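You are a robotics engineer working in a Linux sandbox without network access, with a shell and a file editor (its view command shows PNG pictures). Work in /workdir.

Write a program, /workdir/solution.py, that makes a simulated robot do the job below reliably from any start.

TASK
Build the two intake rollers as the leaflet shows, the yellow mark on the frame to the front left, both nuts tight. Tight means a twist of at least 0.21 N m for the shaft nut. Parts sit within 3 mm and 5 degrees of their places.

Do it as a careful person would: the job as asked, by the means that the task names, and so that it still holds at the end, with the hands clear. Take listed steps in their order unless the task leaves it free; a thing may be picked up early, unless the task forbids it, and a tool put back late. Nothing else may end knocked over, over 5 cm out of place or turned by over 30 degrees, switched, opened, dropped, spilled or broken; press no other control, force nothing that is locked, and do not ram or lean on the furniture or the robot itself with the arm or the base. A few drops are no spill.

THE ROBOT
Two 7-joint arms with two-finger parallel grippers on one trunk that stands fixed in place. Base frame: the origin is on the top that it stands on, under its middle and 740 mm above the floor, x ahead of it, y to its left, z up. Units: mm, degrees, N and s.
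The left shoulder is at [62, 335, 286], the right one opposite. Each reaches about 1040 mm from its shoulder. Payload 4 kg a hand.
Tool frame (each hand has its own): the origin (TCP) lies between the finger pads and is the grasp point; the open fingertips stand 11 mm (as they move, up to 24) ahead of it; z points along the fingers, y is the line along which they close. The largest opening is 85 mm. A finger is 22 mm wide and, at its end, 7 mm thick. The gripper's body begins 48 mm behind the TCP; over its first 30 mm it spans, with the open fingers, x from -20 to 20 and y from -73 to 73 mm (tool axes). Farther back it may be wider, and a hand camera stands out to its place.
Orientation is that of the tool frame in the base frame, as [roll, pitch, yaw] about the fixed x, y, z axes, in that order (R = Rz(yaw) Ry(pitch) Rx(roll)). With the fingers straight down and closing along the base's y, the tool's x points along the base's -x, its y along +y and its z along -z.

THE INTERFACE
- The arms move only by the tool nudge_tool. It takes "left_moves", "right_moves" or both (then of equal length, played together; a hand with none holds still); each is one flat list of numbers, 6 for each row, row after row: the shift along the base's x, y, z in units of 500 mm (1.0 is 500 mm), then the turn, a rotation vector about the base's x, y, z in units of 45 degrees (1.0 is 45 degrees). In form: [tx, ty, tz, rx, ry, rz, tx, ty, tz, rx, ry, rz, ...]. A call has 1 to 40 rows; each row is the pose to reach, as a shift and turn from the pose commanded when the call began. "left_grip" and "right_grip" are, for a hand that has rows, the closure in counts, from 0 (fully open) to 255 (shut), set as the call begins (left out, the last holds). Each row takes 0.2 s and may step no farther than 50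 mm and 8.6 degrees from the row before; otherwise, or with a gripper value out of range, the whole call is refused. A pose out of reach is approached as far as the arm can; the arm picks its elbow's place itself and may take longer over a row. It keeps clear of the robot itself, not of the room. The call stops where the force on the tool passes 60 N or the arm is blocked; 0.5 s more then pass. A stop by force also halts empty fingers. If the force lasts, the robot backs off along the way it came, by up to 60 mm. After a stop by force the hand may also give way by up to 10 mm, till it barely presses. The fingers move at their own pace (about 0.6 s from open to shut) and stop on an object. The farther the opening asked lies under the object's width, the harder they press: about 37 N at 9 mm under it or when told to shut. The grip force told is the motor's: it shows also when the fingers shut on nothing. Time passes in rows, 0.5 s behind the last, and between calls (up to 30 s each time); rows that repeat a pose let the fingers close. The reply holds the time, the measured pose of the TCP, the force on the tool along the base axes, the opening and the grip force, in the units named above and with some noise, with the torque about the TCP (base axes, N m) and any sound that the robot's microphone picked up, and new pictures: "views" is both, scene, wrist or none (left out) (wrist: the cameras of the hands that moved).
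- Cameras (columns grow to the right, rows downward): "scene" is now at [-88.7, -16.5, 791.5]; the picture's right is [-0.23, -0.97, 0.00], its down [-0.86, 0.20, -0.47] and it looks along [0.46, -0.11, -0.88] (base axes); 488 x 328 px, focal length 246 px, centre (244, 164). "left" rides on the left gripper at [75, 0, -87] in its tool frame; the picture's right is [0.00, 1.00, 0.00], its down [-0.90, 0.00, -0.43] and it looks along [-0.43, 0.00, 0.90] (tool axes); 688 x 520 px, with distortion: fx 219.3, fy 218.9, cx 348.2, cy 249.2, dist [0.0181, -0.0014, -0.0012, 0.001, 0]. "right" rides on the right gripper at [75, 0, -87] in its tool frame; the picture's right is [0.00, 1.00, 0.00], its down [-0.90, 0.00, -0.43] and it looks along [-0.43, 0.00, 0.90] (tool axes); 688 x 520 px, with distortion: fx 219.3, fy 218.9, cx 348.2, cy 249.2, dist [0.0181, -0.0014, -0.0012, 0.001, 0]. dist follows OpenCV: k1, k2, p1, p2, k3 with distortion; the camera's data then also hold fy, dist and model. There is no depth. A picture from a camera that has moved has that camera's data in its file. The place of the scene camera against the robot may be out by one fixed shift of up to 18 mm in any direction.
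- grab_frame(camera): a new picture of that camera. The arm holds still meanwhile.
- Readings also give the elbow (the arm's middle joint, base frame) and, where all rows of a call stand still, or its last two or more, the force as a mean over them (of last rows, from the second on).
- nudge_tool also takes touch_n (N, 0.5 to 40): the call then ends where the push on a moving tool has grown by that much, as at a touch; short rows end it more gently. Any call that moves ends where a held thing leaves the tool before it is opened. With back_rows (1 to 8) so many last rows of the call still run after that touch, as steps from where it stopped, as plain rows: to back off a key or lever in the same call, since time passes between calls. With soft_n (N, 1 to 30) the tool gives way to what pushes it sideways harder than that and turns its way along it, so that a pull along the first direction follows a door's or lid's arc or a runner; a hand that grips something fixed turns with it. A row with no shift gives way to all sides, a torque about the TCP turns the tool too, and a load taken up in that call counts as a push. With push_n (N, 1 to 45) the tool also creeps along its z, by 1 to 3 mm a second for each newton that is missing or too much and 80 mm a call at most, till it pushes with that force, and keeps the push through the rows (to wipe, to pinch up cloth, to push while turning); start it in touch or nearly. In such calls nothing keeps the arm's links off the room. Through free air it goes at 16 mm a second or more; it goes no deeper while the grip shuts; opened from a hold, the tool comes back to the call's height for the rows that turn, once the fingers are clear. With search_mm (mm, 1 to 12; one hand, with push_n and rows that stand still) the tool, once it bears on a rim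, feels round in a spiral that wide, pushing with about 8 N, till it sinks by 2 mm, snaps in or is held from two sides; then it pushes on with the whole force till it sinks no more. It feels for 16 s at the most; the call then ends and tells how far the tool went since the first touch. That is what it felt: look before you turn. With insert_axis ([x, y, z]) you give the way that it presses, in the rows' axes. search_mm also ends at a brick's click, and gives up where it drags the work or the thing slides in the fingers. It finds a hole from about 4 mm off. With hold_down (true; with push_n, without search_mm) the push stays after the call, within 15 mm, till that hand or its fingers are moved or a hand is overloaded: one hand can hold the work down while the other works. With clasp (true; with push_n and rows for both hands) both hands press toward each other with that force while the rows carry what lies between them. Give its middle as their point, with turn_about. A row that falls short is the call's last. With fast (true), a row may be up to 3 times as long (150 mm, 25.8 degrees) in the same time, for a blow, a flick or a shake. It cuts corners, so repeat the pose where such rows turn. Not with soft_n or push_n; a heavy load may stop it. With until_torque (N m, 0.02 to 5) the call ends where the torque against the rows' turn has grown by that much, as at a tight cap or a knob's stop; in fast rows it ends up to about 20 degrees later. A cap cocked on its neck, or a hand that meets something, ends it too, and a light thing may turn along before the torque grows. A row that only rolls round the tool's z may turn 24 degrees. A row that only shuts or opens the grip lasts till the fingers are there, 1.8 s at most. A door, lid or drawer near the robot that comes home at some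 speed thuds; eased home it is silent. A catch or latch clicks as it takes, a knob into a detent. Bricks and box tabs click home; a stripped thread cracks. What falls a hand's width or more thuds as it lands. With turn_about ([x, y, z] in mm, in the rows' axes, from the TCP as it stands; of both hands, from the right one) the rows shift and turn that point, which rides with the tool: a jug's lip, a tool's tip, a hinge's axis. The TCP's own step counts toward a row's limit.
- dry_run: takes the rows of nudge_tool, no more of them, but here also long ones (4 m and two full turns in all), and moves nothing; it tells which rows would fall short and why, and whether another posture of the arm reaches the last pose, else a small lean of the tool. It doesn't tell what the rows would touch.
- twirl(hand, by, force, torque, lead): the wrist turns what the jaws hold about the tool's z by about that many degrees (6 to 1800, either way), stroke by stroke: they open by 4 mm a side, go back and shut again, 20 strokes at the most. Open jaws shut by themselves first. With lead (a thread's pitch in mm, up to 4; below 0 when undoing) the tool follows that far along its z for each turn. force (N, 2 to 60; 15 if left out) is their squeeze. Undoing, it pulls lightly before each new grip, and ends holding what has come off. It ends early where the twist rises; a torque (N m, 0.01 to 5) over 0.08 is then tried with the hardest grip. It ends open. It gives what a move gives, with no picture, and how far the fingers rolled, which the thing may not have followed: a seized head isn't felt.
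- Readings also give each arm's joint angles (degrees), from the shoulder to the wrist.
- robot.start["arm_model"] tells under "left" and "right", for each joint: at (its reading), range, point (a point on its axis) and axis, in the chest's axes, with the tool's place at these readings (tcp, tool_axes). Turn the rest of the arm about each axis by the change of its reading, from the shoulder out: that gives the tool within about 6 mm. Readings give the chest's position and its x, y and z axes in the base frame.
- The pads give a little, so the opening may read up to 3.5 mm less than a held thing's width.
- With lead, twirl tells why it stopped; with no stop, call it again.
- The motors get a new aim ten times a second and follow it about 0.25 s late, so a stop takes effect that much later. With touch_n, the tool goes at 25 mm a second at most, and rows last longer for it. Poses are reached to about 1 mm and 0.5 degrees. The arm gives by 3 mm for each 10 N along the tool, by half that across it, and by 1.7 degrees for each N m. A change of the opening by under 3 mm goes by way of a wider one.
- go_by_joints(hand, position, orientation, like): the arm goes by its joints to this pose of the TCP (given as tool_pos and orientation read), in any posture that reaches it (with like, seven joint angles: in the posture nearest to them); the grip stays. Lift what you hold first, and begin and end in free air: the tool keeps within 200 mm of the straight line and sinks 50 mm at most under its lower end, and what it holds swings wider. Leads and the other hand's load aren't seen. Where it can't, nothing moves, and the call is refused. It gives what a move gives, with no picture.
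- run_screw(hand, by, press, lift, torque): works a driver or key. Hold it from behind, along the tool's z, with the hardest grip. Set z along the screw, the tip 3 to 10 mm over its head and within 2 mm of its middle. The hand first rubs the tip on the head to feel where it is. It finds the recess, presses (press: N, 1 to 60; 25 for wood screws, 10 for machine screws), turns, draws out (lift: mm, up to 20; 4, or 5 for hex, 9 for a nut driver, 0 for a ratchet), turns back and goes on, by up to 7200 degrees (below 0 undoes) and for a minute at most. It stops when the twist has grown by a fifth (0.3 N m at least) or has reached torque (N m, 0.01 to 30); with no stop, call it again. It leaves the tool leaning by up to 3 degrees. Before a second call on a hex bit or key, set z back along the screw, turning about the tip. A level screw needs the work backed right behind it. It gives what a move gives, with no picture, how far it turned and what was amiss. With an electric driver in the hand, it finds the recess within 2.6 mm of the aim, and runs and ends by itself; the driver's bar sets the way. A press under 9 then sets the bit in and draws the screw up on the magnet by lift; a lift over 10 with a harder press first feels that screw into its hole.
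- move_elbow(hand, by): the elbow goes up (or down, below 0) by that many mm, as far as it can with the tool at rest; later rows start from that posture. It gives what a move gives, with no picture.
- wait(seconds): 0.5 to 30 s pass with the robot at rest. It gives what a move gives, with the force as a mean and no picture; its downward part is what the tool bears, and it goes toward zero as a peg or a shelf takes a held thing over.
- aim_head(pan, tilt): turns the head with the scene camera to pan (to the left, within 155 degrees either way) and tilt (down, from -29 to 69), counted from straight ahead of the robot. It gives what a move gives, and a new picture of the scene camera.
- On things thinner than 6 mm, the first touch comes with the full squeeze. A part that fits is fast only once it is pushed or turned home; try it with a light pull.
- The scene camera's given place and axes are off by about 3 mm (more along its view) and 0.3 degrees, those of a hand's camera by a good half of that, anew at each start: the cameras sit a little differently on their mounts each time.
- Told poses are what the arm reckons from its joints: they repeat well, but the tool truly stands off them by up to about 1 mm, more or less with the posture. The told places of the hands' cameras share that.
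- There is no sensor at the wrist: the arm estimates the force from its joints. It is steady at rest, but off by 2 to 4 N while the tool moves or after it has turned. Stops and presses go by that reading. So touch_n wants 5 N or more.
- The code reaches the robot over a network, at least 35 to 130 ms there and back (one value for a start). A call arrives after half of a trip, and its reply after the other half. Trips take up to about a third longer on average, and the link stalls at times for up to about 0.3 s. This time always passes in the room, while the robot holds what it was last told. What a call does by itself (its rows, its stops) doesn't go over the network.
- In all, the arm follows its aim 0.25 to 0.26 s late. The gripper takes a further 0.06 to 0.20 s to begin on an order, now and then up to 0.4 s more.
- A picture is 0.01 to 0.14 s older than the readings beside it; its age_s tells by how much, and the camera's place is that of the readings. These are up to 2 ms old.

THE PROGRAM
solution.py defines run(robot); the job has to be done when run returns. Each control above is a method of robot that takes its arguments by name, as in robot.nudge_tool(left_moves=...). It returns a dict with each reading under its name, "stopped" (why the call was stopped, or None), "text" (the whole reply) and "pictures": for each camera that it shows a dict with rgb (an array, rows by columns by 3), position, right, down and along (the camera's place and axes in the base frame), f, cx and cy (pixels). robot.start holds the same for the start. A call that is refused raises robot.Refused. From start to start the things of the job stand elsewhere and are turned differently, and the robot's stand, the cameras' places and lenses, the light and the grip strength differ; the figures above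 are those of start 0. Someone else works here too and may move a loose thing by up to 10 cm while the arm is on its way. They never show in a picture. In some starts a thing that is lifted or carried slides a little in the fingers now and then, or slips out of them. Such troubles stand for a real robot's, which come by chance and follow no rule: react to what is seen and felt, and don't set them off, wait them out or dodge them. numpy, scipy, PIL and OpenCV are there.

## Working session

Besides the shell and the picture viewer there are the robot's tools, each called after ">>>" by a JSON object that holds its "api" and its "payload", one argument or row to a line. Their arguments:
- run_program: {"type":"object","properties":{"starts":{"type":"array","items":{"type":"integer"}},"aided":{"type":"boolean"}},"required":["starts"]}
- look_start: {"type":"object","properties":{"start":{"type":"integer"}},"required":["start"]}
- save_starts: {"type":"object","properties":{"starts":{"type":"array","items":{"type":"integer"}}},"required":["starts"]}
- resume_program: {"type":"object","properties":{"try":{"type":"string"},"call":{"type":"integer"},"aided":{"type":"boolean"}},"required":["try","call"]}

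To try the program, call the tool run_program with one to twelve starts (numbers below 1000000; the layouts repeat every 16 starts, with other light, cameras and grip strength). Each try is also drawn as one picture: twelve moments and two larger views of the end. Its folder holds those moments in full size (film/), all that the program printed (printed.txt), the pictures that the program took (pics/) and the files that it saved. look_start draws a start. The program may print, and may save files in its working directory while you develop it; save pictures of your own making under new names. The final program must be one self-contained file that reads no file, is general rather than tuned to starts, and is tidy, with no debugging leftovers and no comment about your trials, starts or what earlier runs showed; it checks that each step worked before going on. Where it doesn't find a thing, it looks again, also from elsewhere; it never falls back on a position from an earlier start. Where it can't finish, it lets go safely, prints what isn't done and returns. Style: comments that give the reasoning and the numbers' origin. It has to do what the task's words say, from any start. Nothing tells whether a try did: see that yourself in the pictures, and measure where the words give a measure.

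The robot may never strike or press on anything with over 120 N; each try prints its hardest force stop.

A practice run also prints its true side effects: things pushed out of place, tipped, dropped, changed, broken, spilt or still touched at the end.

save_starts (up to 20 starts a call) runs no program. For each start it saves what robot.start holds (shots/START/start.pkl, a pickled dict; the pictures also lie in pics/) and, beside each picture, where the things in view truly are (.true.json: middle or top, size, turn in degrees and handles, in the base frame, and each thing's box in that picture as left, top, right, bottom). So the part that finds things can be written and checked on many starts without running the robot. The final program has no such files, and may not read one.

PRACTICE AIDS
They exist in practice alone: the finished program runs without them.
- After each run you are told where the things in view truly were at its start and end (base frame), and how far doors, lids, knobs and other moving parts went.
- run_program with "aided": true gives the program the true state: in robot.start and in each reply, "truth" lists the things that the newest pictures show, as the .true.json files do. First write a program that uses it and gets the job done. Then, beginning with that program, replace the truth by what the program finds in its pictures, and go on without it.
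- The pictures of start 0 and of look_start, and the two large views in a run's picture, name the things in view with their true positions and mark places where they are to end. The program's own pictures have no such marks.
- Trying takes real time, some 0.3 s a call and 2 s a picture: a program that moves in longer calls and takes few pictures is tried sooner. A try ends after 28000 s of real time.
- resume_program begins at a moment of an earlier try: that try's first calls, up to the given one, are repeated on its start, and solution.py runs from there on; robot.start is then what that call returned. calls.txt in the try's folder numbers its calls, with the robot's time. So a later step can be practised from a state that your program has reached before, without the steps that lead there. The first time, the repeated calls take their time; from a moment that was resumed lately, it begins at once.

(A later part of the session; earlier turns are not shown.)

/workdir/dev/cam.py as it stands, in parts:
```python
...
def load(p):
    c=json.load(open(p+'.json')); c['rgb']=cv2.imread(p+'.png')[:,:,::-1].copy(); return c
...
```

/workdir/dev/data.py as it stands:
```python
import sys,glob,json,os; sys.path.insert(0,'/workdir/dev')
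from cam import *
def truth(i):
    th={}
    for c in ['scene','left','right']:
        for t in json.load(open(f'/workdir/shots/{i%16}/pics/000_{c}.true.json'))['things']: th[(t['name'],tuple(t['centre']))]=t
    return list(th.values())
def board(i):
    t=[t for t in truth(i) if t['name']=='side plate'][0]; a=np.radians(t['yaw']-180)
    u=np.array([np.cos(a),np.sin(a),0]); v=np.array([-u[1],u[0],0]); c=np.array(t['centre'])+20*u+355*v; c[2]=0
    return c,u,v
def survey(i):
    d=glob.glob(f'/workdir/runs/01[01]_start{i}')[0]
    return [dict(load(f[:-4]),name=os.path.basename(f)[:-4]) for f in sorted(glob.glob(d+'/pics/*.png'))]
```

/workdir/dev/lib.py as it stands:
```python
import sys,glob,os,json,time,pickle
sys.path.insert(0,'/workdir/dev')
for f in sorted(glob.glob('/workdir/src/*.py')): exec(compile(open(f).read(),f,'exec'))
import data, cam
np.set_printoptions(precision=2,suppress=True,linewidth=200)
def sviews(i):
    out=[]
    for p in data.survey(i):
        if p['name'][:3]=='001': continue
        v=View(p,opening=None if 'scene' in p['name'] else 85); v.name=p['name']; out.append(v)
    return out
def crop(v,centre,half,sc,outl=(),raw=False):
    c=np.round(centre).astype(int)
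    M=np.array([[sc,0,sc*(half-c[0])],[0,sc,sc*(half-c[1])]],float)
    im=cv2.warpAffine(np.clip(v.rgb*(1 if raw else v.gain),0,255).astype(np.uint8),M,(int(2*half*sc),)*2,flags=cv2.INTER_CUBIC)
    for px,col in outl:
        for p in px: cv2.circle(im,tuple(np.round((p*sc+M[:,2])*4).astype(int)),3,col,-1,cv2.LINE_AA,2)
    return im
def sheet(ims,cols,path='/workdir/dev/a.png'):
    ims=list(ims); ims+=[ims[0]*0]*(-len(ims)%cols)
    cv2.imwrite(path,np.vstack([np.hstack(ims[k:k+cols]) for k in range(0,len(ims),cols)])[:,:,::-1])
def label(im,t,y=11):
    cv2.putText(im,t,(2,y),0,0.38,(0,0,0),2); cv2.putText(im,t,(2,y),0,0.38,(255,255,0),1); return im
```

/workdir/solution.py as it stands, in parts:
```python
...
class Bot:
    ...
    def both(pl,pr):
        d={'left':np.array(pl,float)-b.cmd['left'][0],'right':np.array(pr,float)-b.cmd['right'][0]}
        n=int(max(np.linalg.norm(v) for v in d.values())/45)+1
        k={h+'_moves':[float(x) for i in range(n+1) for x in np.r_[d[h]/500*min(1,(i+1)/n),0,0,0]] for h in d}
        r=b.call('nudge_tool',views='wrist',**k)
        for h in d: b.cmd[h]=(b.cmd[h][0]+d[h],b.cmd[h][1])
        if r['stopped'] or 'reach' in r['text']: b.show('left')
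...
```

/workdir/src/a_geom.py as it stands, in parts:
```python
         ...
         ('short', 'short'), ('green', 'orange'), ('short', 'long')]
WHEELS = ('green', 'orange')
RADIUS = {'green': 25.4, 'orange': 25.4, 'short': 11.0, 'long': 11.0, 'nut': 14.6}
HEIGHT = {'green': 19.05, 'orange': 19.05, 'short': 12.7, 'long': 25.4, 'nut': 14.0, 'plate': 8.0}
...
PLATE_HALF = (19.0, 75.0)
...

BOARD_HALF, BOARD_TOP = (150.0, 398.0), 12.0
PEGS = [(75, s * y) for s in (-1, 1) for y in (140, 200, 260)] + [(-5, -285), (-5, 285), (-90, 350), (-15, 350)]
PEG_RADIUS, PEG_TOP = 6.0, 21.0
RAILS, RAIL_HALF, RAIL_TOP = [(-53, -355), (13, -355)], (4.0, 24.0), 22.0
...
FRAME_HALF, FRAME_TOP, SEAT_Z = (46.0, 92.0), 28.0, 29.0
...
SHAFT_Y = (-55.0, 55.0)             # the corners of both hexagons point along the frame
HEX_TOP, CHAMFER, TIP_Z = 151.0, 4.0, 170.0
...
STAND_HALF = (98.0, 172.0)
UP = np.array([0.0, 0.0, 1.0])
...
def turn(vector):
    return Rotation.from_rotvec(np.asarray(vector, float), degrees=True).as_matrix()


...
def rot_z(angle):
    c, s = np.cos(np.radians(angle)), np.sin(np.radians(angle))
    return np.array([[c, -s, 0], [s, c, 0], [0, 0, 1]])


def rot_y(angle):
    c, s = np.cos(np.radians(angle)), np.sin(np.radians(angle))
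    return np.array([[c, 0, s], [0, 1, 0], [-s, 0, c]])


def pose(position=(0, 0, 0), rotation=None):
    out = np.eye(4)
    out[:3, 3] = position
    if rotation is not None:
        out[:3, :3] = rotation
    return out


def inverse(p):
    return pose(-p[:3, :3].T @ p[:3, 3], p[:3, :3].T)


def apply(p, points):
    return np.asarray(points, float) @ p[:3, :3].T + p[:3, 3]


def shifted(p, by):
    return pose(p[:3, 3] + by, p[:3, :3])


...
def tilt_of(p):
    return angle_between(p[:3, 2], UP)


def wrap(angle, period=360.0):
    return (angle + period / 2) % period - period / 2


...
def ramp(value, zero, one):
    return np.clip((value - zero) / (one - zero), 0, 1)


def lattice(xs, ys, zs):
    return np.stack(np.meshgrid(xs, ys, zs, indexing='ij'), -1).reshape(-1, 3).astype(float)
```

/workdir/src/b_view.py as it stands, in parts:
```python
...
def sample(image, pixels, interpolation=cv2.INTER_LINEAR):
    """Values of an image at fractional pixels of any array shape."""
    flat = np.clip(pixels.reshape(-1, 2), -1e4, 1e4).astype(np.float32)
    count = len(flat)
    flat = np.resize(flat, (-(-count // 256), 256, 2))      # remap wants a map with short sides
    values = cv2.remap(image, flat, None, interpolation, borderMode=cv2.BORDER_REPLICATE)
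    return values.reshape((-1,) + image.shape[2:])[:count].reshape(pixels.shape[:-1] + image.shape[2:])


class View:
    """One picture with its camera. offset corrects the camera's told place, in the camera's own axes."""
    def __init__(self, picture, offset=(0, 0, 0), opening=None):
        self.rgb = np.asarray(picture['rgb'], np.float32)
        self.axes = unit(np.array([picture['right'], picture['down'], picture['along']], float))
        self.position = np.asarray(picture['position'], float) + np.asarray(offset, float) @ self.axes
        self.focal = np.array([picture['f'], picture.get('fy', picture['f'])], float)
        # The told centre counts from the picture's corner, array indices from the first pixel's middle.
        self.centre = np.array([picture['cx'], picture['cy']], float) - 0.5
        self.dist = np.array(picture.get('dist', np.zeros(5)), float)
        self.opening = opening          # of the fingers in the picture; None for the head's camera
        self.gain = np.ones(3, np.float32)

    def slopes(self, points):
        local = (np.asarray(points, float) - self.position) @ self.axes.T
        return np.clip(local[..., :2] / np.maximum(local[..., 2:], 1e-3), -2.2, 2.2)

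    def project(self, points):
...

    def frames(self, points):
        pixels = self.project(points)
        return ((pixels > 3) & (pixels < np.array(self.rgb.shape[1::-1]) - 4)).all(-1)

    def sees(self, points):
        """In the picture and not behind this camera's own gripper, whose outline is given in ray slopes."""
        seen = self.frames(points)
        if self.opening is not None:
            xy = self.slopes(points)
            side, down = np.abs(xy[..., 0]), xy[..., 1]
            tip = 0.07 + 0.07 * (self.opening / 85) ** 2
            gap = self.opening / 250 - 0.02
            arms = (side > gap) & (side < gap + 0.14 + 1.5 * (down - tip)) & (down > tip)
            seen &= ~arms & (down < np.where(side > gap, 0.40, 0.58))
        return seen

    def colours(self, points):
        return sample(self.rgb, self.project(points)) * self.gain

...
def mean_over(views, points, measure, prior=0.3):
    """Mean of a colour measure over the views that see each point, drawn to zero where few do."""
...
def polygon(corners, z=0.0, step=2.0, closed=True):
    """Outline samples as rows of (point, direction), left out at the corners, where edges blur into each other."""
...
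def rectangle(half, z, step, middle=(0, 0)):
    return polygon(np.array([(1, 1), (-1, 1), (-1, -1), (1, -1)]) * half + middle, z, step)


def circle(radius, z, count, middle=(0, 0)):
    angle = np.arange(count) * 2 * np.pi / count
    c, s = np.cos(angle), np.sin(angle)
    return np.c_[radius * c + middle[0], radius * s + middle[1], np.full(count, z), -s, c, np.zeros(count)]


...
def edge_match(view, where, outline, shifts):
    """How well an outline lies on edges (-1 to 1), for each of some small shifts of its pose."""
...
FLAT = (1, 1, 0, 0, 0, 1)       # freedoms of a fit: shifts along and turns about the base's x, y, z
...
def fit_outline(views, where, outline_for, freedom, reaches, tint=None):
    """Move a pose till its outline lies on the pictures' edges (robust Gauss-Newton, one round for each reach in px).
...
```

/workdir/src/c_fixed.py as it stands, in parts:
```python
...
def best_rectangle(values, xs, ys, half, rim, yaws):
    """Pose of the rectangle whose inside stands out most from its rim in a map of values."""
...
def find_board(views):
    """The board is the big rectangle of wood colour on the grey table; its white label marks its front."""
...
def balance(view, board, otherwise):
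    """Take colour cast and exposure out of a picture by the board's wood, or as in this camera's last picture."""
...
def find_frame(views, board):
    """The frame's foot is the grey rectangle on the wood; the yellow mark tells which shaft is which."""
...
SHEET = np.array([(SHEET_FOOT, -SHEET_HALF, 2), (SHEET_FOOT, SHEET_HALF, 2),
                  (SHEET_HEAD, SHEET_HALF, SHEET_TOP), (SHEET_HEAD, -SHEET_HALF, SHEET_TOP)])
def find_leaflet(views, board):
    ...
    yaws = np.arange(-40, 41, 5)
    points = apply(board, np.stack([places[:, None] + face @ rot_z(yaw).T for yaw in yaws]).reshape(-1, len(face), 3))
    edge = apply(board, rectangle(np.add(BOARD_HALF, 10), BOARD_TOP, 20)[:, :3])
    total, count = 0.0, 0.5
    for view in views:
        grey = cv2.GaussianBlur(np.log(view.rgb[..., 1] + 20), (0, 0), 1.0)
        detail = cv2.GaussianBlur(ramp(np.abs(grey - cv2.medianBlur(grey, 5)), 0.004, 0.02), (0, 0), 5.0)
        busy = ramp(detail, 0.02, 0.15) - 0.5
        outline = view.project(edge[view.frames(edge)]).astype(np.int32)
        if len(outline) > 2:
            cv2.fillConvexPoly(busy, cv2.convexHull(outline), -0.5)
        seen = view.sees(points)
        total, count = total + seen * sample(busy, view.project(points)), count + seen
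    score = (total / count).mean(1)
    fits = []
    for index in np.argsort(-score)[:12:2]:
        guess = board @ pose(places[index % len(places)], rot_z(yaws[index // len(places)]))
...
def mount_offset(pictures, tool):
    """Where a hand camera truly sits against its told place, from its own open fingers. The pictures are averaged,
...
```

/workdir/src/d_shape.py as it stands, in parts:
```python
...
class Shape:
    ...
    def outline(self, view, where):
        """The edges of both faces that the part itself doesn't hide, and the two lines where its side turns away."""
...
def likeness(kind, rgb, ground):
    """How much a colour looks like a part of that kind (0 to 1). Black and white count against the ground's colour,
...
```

View /workdir/dev/a.png

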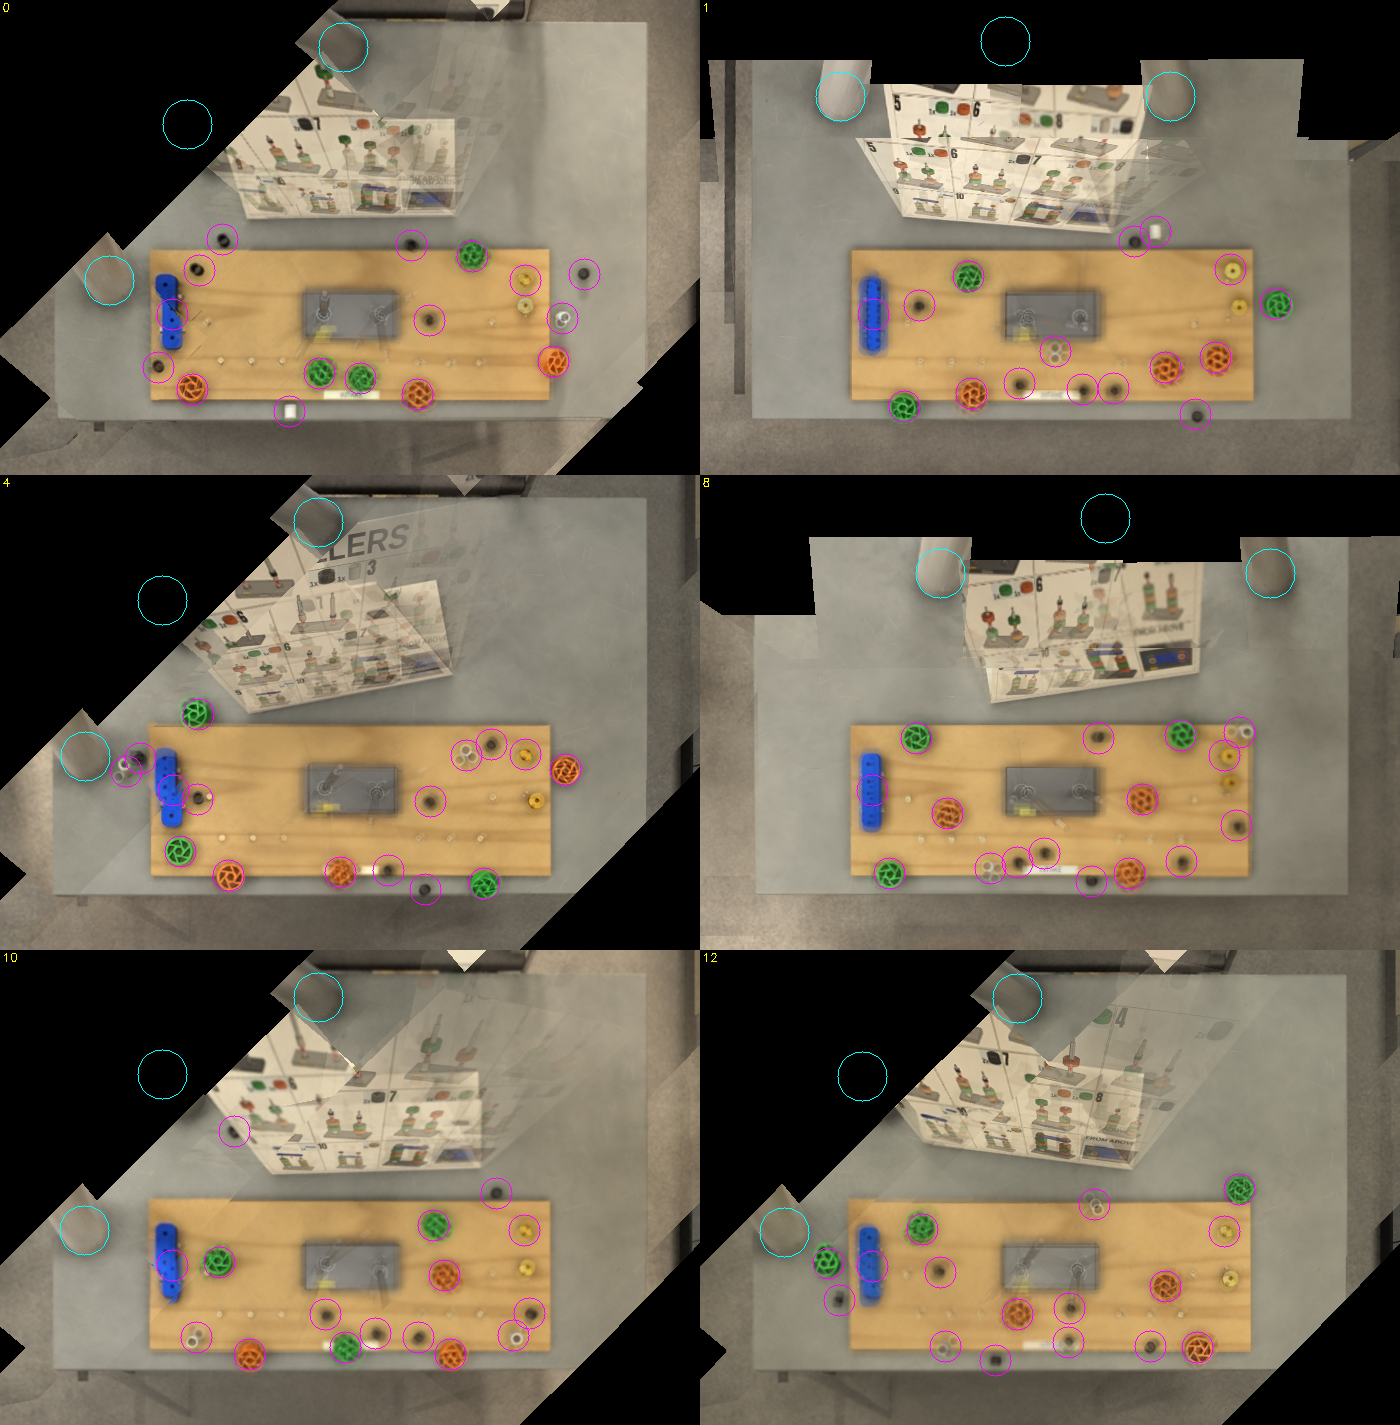

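```bash
cd /workdir; python3 - <<'E'
s=open('src/a_geom.py').read()
s=s.replace('''BOARD_HALF, BOARD_TOP =''','''TABLE_X, TABLE_Y = (-600.0, 195.0), (-595.0, 595.0)
BOARD_HALF, BOARD_TOP =''')
s=s.replace('''WHEELS = (''','''KIT = {'green': 3, 'orange': 3, 'plate': 1, 'nut': 2, 'short': 6, 'long': 2}
WHEELS = (''')
open('src/a_geom.py','w').write(s)
s=open('src/b_view.py').read()
s=s.replace('''        self.gain = np.ones(3, np.float32)

''','''        self.gain = np.ones(3, np.float32)
        self.covered = np.zeros(self.rgb.shape[:2], np.uint8)

''',1)
s=s.replace('''    def sees(self, points):
        """In the picture and not behind this camera's own gripper, whose outline is given in ray slopes."""
        seen = self.frames(points)
''','''    def cover(self, points):
        """Leave out what a convex thing with these points hides."""
        ahead = points[(points - self.position) @ self.axes[2] > 5]
        if len(ahead) > 2:
            cv2.fillConvexPoly(self.covered, cv2.convexHull(np.round(self.project(ahead)).astype(np.int32)), 1)

    def sees(self, points):
        """In the picture, not covered, and not behind this camera's own gripper (outlined in ray slopes)."""
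        pixels = self.project(points)
        seen = ((pixels > 3) & (pixels < np.array(self.rgb.shape[1::-1]) - 4)).all(-1)
        seen &= sample(self.covered, pixels, cv2.INTER_NEAREST) == 0
''')
s=s.replace('''    def frames(self, points):
        pixels = self.project(points)
        return ((pixels > 3) & (pixels < np.array(self.rgb.shape[1::-1]) - 4)).all(-1)

''','')
s=s.replace("    flat = np.resize(flat, (-(-count // 256), 256, 2))","    flat = np.resize(flat, (count // 256 + 1, 256, 2))")
open('src/b_view.py','w').write(s)
s=open('src/c_fixed.py').read()
s=s.replace("edge[view.frames(edge)]","edge[view.sees(edge)]")
open('src/c_fixed.py','w').write(s)
E
cat > src/e_bench.py <<'E'
# ---------------------------------------------------------------------------------------------------------------------
# The model of the table, and finding the loose parts on it
# ---------------------------------------------------------------------------------------------------------------------

def box_distance(points, half, top, middle=(0, 0)):
    """Distance to an upright block that stands on the table; below zero inside."""
    beyond = np.c_[np.abs(points[:, :2] - middle) - half, points[:, 2] - top]
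    return np.linalg.norm(np.maximum(beyond, 0), axis=1) + np.minimum(beyond.max(1), 0)


def post_distance(points, radius, top, middle=(0, 0), bottom=-100.0):
    out = np.linalg.norm(points[:, :2] - middle, axis=1) - radius
    over = np.maximum(points[:, 2] - top, bottom - points[:, 2])
    return np.hypot(np.maximum(out, 0), np.maximum(over, 0)) + np.minimum(np.maximum(out, over), 0)


def post_points(radius, bottom, top, middle):
    return np.vstack([circle(radius, z, 12, middle)[:, :3] for z in np.linspace(bottom, top, 4)])


class Part:
    """A loose part: its pose has z along the bore; score tells how sure the sighting is."""

    def __init__(self, kind, where, score=1.0):
        self.kind, self.pose, self.score = kind, where, score

    @property
    def place(self):
        return self.pose[:3, 3]

    def distance(self, points):
        local, half = apply(inverse(self.pose), points), HEIGHT[self.kind] / 2
        if self.kind == 'plate':
            return box_distance(np.abs(local), PLATE_HALF, half)
        return post_distance(local, RADIUS[self.kind], half, bottom=-half)


class Bench:
    """All that is known of the table: the fixed things, the loose parts and what is on the shafts."""

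    def __init__(self, board, frame, leaflet):
        self.board, self.frame, self.leaflet = board, frame, leaflet
        self.parts = []
        self.stacks = ([], [])

    def stack_top(self, shaft):
        return SEAT_Z + sum(HEIGHT[kind] for kind in self.stacks[shaft])

    def shaft_place(self, shaft, z=0.0):
        return apply(self.frame, (0, SHAFT_Y[shaft], z))

    def unbuilt(self, kind):
        """How many of a kind are not on the shafts yet. The plate is on both."""
        counts = [stack.count(kind) for stack in self.stacks]
        return KIT[kind] - (max(counts) if kind == 'plate' else sum(counts))

    def support(self, points, beyond=3.0):
        """Height of the surface under points. No flat part has its middle within 3 mm outside an edge."""
        on_board = (np.abs(apply(inverse(self.board), points)[..., :2]) < np.add(BOARD_HALF, beyond)).all(-1)
        on_frame = (np.abs(apply(inverse(self.frame), points)[..., :2]) < np.add(FRAME_HALF, beyond)).all(-1)
        return np.where(on_frame, FRAME_TOP, on_board * BOARD_TOP)

    def fixture_distance(self, points):
        """Distance to the pegs and rails on the board, and to the frame with all that is on it."""
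        local = apply(inverse(self.board), points)
        found = [post_distance(local, PEG_RADIUS, PEG_TOP, peg) for peg in PEGS]
        found += [box_distance(local, RAIL_HALF, RAIL_TOP, rail) for rail in RAILS]
        local = apply(inverse(self.frame), points)
        found.append(box_distance(local, FRAME_HALF, FRAME_TOP))
        for shaft, y in enumerate(SHAFT_Y):
            found += [post_distance(local, radius, top, (0, y)) for radius, top in self.profile(shaft)]
        return np.min(found, 0)

    def profile(self, shaft):
        """A shaft with its rings as (radius, top) of posts."""
        tops, z = {7.4: HEX_TOP, 4.0: TIP_Z}, SEAT_Z
        for kind in self.stacks[shaft]:
            z += HEIGHT[kind]
            tops[RADIUS.get(kind, PLATE_HALF[0])] = z
        return list(tops.items())

    def cover(self, view):
        """Mark in a picture what the leaflet and the rollers hide, so that their colours aren't taken for parts."""
        sheet = polygon(SHEET + np.sign(SHEET - SHEET.mean(0)) * (5, 8, 4), step=20)[:, :3]
        view.cover(apply(self.leaflet, np.vstack([sheet, SHEET, rectangle(STAND_HALF, 0, 20)[:, :3]])))
        for shaft, y in enumerate(SHAFT_Y):
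            for radius, top in self.profile(shaft) + [(15.0, SEAT_Z)]:
                view.cover(apply(self.frame, post_points(radius + 3, SEAT_Z, top + 2, (0, y))))


def disc(radius):
    span = np.arange(-int(radius), int(radius) + 1)
    inside = np.hypot(span[:, None], span) <= radius
    return (inside / inside.sum()).astype(np.float32)


def colour_spots(views, bench, x_range, y_range):
    """For each kind, the places (best first) where the views agree on a patch of its colour and size."""
    cell = 3.0
    xs, ys = np.arange(*x_range, cell), np.arange(*y_range, cell)
    points = apply(bench.board, lattice(xs, ys, [0])).reshape(len(xs), len(ys), 3)
    points[..., 2] = cv2.blur(bench.support(points), (7, 7)) + 10       # about the middle height of any part
    totals, weights = dict.fromkeys(KIT, 0.0), 0.02
    for view in views:
        seen, rgb = view.sees(points), view.colours(points)
        if not seen.any():
            continue
        nearest = ndimage.distance_transform_edt(~seen, return_distances=False, return_indices=True)
        ground = cv2.medianBlur(np.clip(rgb[tuple(nearest)] / 2, 1, 255).astype(np.uint8), 23) * 2.0
        shown = cv2.blur(seen.astype(np.float32), (7, 7))
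        weight = ramp(shown, 0.5, 1.0) * (400 / np.linalg.norm(points - view.position, axis=-1)) ** 4
        weights = weights + weight
        for kind in KIT:
            like = (likeness(kind, rgb, ground) * seen).astype(np.float32)
            radius = RADIUS.get(kind, 45.0) / cell
            inner, wide = cv2.filter2D(like, -1, disc(radius)), cv2.filter2D(like, -1, disc(2 * radius))
            totals[kind] = totals[kind] + weight * (inner - wide) / 0.75
    spots = {}
    for kind, total in totals.items():
        score = total / weights
        peaks = (score == ndimage.maximum_filter(score, int(RADIUS.get(kind, 90.0) / cell) + 4)) & (score > 0.05)
        spots[kind] = sorted(zip(score[peaks], points[peaks]), key=lambda spot: -spot[0])
    return spots


def resting(bench, kind, place, rotation):
    """Pose of a part at a place, lowered onto what is under it. A leaning part has its foot on the lower surface."""
    where = pose(place, rotation)
    corners = SHAPES[kind].corners(where)
    flat = abs(wrap(tilt_of(where), 90)) < 1
    floor = bench.support(place) if flat else bench.support(corners[corners[:, 2].argmin()], -3.0)
    return shifted(where, UP * (floor - corners[:, 2].min()))


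def best_shifts(views, shape, guesses, span):
    """The guesses, each shifted level by up to span to where it matches the edges best, best first."""
    shifts = lattice(np.linspace(-span, span, 11), np.linspace(-span, span, 11), [0])
    found = []
    for where in guesses:
        score = sum(edge_match(view, where, shape.outline(view, where)[::2], shifts) for view in views)
        found.append((score.max(), shifted(where, shifts[score.argmax()])))
    return [where for _, where in sorted(found, key=lambda item: -item[0])]


def nearest_views(views, place, count):
    rim = place + circle(10, 0, 8)[:, :3]
    return sorted(views, key=lambda view: np.linalg.norm(view.position - place) / (view.sees(rim).mean() + 0.01))[:count]


def locate_ring(views, bench, kind, place):
    """Pose of a round part near a place: upright, lying on its side, or leaning on something next to it."""
    shape, views = SHAPES[kind], nearest_views(views, place, 2)
    spins = [np.eye(3)]
    if kind in WHEELS:
        spins = [rot_z(yaw) @ rot_y(flip) for yaw in range(0, 60, 6) for flip in (0, 180)]
    upright = best_shifts(views, shape, [resting(bench, kind, place, spin) for spin in spins], 7)[0]
    fits = [fit_outline(views, resting(bench, kind, upright[:3, 3], upright[:3, :3]), shape.outline, FLAT, (2, 1.5, 1.5))]

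    def tipped(angles, headings):
        rotations = [turn(rot_z(heading)[:, 1] * angle) @ upright[:3, :3] for angle in angles for heading in headings]
        return best_shifts(views, shape, [resting(bench, kind, place, rotation) for rotation in rotations], 7)

    for guess in tipped([90], range(0, 180, 15))[:2]:
        where, share = fit_outline(views, guess, shape.outline, FLAT, (2, 1.5, 1.5))
        fits.append((where, share))
    around = place + circle(RADIUS[kind] + 2, 0, 12)[:, :3]
    if np.ptp(bench.support(around, 0)) > 0 or bench.fixture_distance(around).min() < 3 or fits[0][1] < 0.4:
        for where in tipped([15, 30] if kind in WHEELS else [25, 45, 65], range(0, 360, 30))[:3]:
            for reach in (2, 2, 1.5, 1.5):
                where = resting(bench, kind, where[:3, 3], where[:3, :3])
                where, share = fit_outline(views, where, shape.outline, (1, 1, 0, 1, 1, 1), (reach,))
            if abs(wrap(tilt_of(where), 90)) > 8:
                fits.append((where, share - 0.05))      # more freedom always fits a little better
    return Part(kind, *max(fits, key=lambda fit: fit[1]))


def locate_plate(views, bench, place):
    """Pose of the plate, on its rails or flat on something else."""
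    shape, views = SHAPES['plate'], nearest_views(views, place, 3)
    span = np.arange(-130, 130, 3.0)
    blue = mean_over(views, lattice(place[0] + span, place[1] + span, [place[2]]),
                     lambda rgb: likeness('plate', rgb, None))
    where = best_rectangle(blue, place[0] + span, place[1] + span, PLATE_HALF, 15, np.arange(-90, 90, 3))
    fits = []
    for floor in {RAIL_TOP, float(bench.support(where[:3, 3]))}:
        guess = best_shifts(views, shape, [shifted(where, UP * (floor + HEIGHT['plate'] / 2))], 7)[0]
        fits.append(fit_outline(views, guess, shape.outline, FLAT, (3, 2, 1.5, 1.5)))
    return Part('plate', *max(fits, key=lambda fit: fit[1]))


def locate(views, bench, kind, place):
    return locate_plate(views, bench, place) if kind == 'plate' else locate_ring(views, bench, kind, place)


def find_parts(views, bench, x_range=TABLE_X, y_range=TABLE_Y):
    """Loose parts in a stretch of the table. Coloured ones go first, as their shade and glare pass for spacers."""
    found = []
    for kind, spots in colour_spots(views, bench, x_range, y_range).items():
        spots = [spot for spot in spots if all(part.distance(spot[1][None])[0] > 4 for part in found)]
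        sightings = []
        for colour, place in spots[:bench.unbuilt(kind) + (6 if kind == 'long' else 2)]:
            sightings.append(locate(views, bench, kind, place))
            sightings[-1].dbg = (colour, sightings[-1].score)
            sightings[-1].score *= ramp(colour, -0.1, 0.3)
        kept = []
        for part in sorted(sightings, key=lambda part: -part.score):
            if part.score > 0.0 and all(other.distance(part.place[None])[0] > 4 for other in found + kept):
                kept.append(part)
        DBG.extend(kept[bench.unbuilt(kind):][:1])
        found += kept[:bench.unbuilt(kind)]
    return found
DBG=[]

E
cd dev; cat > t5.py <<'E'
from lib import *
W=pickle.load(open('W.pkl','rb'))
KN={'short spacer':'short','long spacer':'long','green intake wheel':'green','side plate':'plate','orange intake wheel':'orange','shaft nut':'nut'}
def cviews(i):
    out=[]
    for h in ('left','right'):
        ps=[p for p in data.survey(i) if h in p['name'] and p['name'][:3]!='001']
        s=pickle.load(open(f'/workdir/shots/{i}/start.pkl','rb'))
        T=pose(s[h+'_tool_pos'],Rotation.from_euler('xyz',s[h+'_orientation'],degrees=True).as_matrix())
        off=mount_offset(ps[1:]+[s['pictures'][h]],T)
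        for p in ps: v=View(p,off,85); v.name=p['name']; out.append(v)
    return out
if __name__=='__main__':
  ims=[]; B={}
  for i in eval(sys.argv[1]):
    vs=cviews(i); b=find_board(vs)
    for v in vs: balance(v,b,np.ones(3))
    bench=Bench(b,find_frame(vs,b),W[i][2])
    for v in vs:
        bench.cover(v)
        for y in (-330,330): v.cover(post_points(52,0,400,(60,y)))
    t=time.time(); DBG.clear(); ps=find_parts(vs,bench); t=time.time()-t; used=set(); B[i]=(b,bench.frame,bench.leaflet,[(p.kind,p.pose) for p in ps])
    print(i,'%.1fs'%t,'min score %.2f'%min(p.score for p in ps),'next',[(p.kind,round(p.score,2)) for p in DBG if p.score>.12],end=' '); E=[]
    def show(p,place,txt):
        for v in nearest_views(vs,place,2):
            ims.append(label(crop(v,v.project(place),20,4,[(v.project(apply(p.pose,SHAPES[p.kind].outline(v,p.pose)[::2,:3])),(255,0,0))] if p else []),txt))
    for tr in data.truth(i):
        k=KN[tr['name']]; c=np.array(tr['centre']); p=min([p for p in ps if p.kind==k],key=lambda p:np.linalg.norm(p.place-c),default=None)
        e=np.linalg.norm(p.place-c) if p else 99
        if e>15: print('\n   MISS',k,c,tr['tilt'],end=''); show(None,c,f'{i} miss {k}'); continue
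        used.add(id(p)); E.append(e)
        if e>3.5 or abs(abs(wrap(tilt_of(p.pose),180))-abs(wrap(tr['tilt'],180)))>8: print('\n   OFF',k,c,p.place-c,tr['tilt'],round(tilt_of(p.pose)),np.round(p.dbg,2),end=''); show(p,c,f'{i} {k} {tr["tilt"]}')
    print(' med err %.1f'%np.median(E))
    for p in ps:
        if id(p) not in used and p.kind!='nut': print('   FALSE',p.kind,p.place,np.round(p.dbg,2)); show(p,p.place,f'{i} false {p.kind}')
  if ims: sheet(ims[:64],8)
  if len(B)==16: pickle.dump(B,open('B.pkl','wb'))
E
python3 t5.py "range(16)"
```

```text
0 3.7s min score 0.60 next [('nut', np.float64(0.17)), ('short', np.float64(0.43)), ('long', np.float64(0.57))] 
   MISS short [437. 145.  12.] 45
   OFF short [568.  66.  18.] [-3.58  0.55  0.35] 0 0 [0.79 0.72] med err 3.2
   FALSE short [953.97 172.01  12.66] [0.27 0.65]
1 3.3s min score 0.55 next [('short', np.float64(0.53)), ('long', np.float64(0.48))] 
   MISS short [349. 257.   6.] 0
   OFF nut [406. 449.  19.] [0.95 1.46 2.82] 0 11 [0.58 0.71] med err 1.7
   FALSE short [172.31 687.38  10.83] [0.53 0.64]
2 3.8s min score 0.51 next [('nut', np.float64(0.55)), ('short', np.float64(0.59)), ('long', np.float64(0.43))] 
   MISS long [ 466. -324.   13.] 0
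   MISS short [ 674. -110.   12.] 41
   MISS long [323. 438.  13.] 0
   OFF nut [417. 457.  19.] [ 0.78 -0.11  4.13] 0 18 [0.76 0.66] med err 1.9
   FALSE short [174.55 689.49  10.83] [0.63 0.66]
   FALSE long [657.84  77.19  22.96] [0.46 0.52]
   FALSE long [656.18  97.73  22.96] [0.43 0.51]
3 3.1s min score 0.53 next [('short', np.float64(0.6)), ('long', np.float64(0.49))] 
   MISS long [679. -60.  13.] 0 med err 1.4
   FALSE long [651.79  93.77  23.  ] [0.46 0.53]
4 3.7s min score 0.53 next [('nut', np.float64(0.28)), ('short', np.float64(0.43)), ('long', np.float64(0.48))]  med err 2.0
5 3.3s min score 0.58 next [('short', np.float64(0.42)), ('long', np.float64(0.49))] 
   OFF plate [ 233. -255.   26.] [ -2.86  -3.26 -10.  ] 0 0 [0.46 0.58] med err 2.3
6 3.3s min score 0.55 next [('plate', np.float64(0.58)), ('short', np.float64(0.53)), ('long', np.float64(0.5))]  med err 1.4
7 3.5s min score 0.56 next [('short', np.float64(0.53)), ('long', np.float64(0.45))] 
   MISS long [644.  43.  24.] 0 med err 1.4
   FALSE long [649.78  67.77  22.96] [0.45 0.56]
8 3.5s min score 0.45 next [('short', np.float64(0.39)), ('long', np.float64(0.5))] 
   OFF green [ 661. -430.   21.] [-1.56  3.41  0.52] 0 0 [0.81 0.89]
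   OFF short [676. -26.   6.] [-3.    1.8   0.35] 0 0 [0.74 0.59]
   OFF green [385. 151.  21.] [-2.43  0.87  5.51] 0 11 [0.86 0.62]
   OFF short [636. 154.  18.] [-4.9  -2.28  4.96] 0 90 [0.82 0.45]
   MISS long [379. 268.  24.] 0 med err 2.9
   FALSE long [648.98 -66.4   23.  ] [0.56 0.51]
9 3.4s min score 0.53 next [('short', np.float64(0.51)), ('long', np.float64(0.62))]  med err 1.1
10 3.0s min score 0.49 next [('short', np.float64(0.43)), ('long', np.float64(0.54))] 
   MISS long [814. 129.  24.] 0 med err 1.1
   FALSE long [131.78 129.83  15.28] [0.54 0.56]
11 3.5s min score 0.50 next [('nut', np.float64(0.44)), ('short', np.float64(0.64)), ('long', np.float64(0.45))] 
   MISS long [ 330. -292.   24.] 0
   OFF orange [724.  66.  21.] [-0.39 -1.57  5.61] 0 12 [0.81 0.66]
   MISS short [695. -62.  11.] 90
   MISS long [735. 333.  13.] 0 med err 1.0
   FALSE short [956.01 367.81  11.67] [0.34 0.89]
   FALSE long [448.35 -85.25  38.96] [0.39 0.55]
   FALSE long [397.37 406.7   10.83] [0.64 0.5 ]
12 3.4s min score 0.44 next [('short', np.float64(0.27)), ('long', np.float64(0.42))] 
   MISS long [ 450. -264.   24.] 0
   OFF short [617. -85.  18.] [-0.16 -2.3   4.96] 0 90 [0.72 0.53]
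   MISS long [460. 147.  24.] 0 med err 0.8
   FALSE long [453.24 -82.    38.96] [0.45 0.45]
   FALSE long [ 607.74 -109.53   22.96] [0.5  0.44]
13 3.6s min score 0.51 next [('nut', np.float64(0.35)), ('short', np.float64(0.48)), ('long', np.float64(0.5))] 
   MISS long [ 531. -122.   24.] 0
   MISS short [598. 129.  18.] 0
   OFF short [431. 530.   6.] [-2.11 -3.29  5.  ] 0 90 [0.8  0.51]
   OFF short [355. 433.  12.] [-0.13 -0.16  0.68] 41 57 [0.79 0.59] med err 1.2
   FALSE short [179.41 681.09  11.72] [0.59 0.69]
   FALSE short [685.63 121.23   6.35] [0.61 0.56]
   FALSE long [650.79  47.78  23.  ] [0.5  0.56]
14 3.8s min score 0.44 next [('short', np.float64(0.38)), ('long', np.float64(0.39))] 
   MISS long [ 688. -336.   13.] 0
   MISS long [569.   4.  24.] 0 med err 1.4
   FALSE long [ 144.53 -234.01   14.71] [0.8  0.79]
   FALSE long [ 657.88 -102.76   12.94] [0.45 0.44]
15 3.3s min score 0.45 next [('short', np.float64(0.55)), ('long', np.float64(0.44))] 
   MISS long [ 486. -357.   13.] 0
   MISS short [510. 313.  18.] 0
   MISS long [330. 352.  13.] 0 med err 1.2
   FALSE short [181.04 683.82  11.59] [0.43 0.66]
   FALSE long [652.03  42.31  22.96] [0.56 0.6 ]
   FALSE long [658.32 109.54  22.83] [0.55 0.45]
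```

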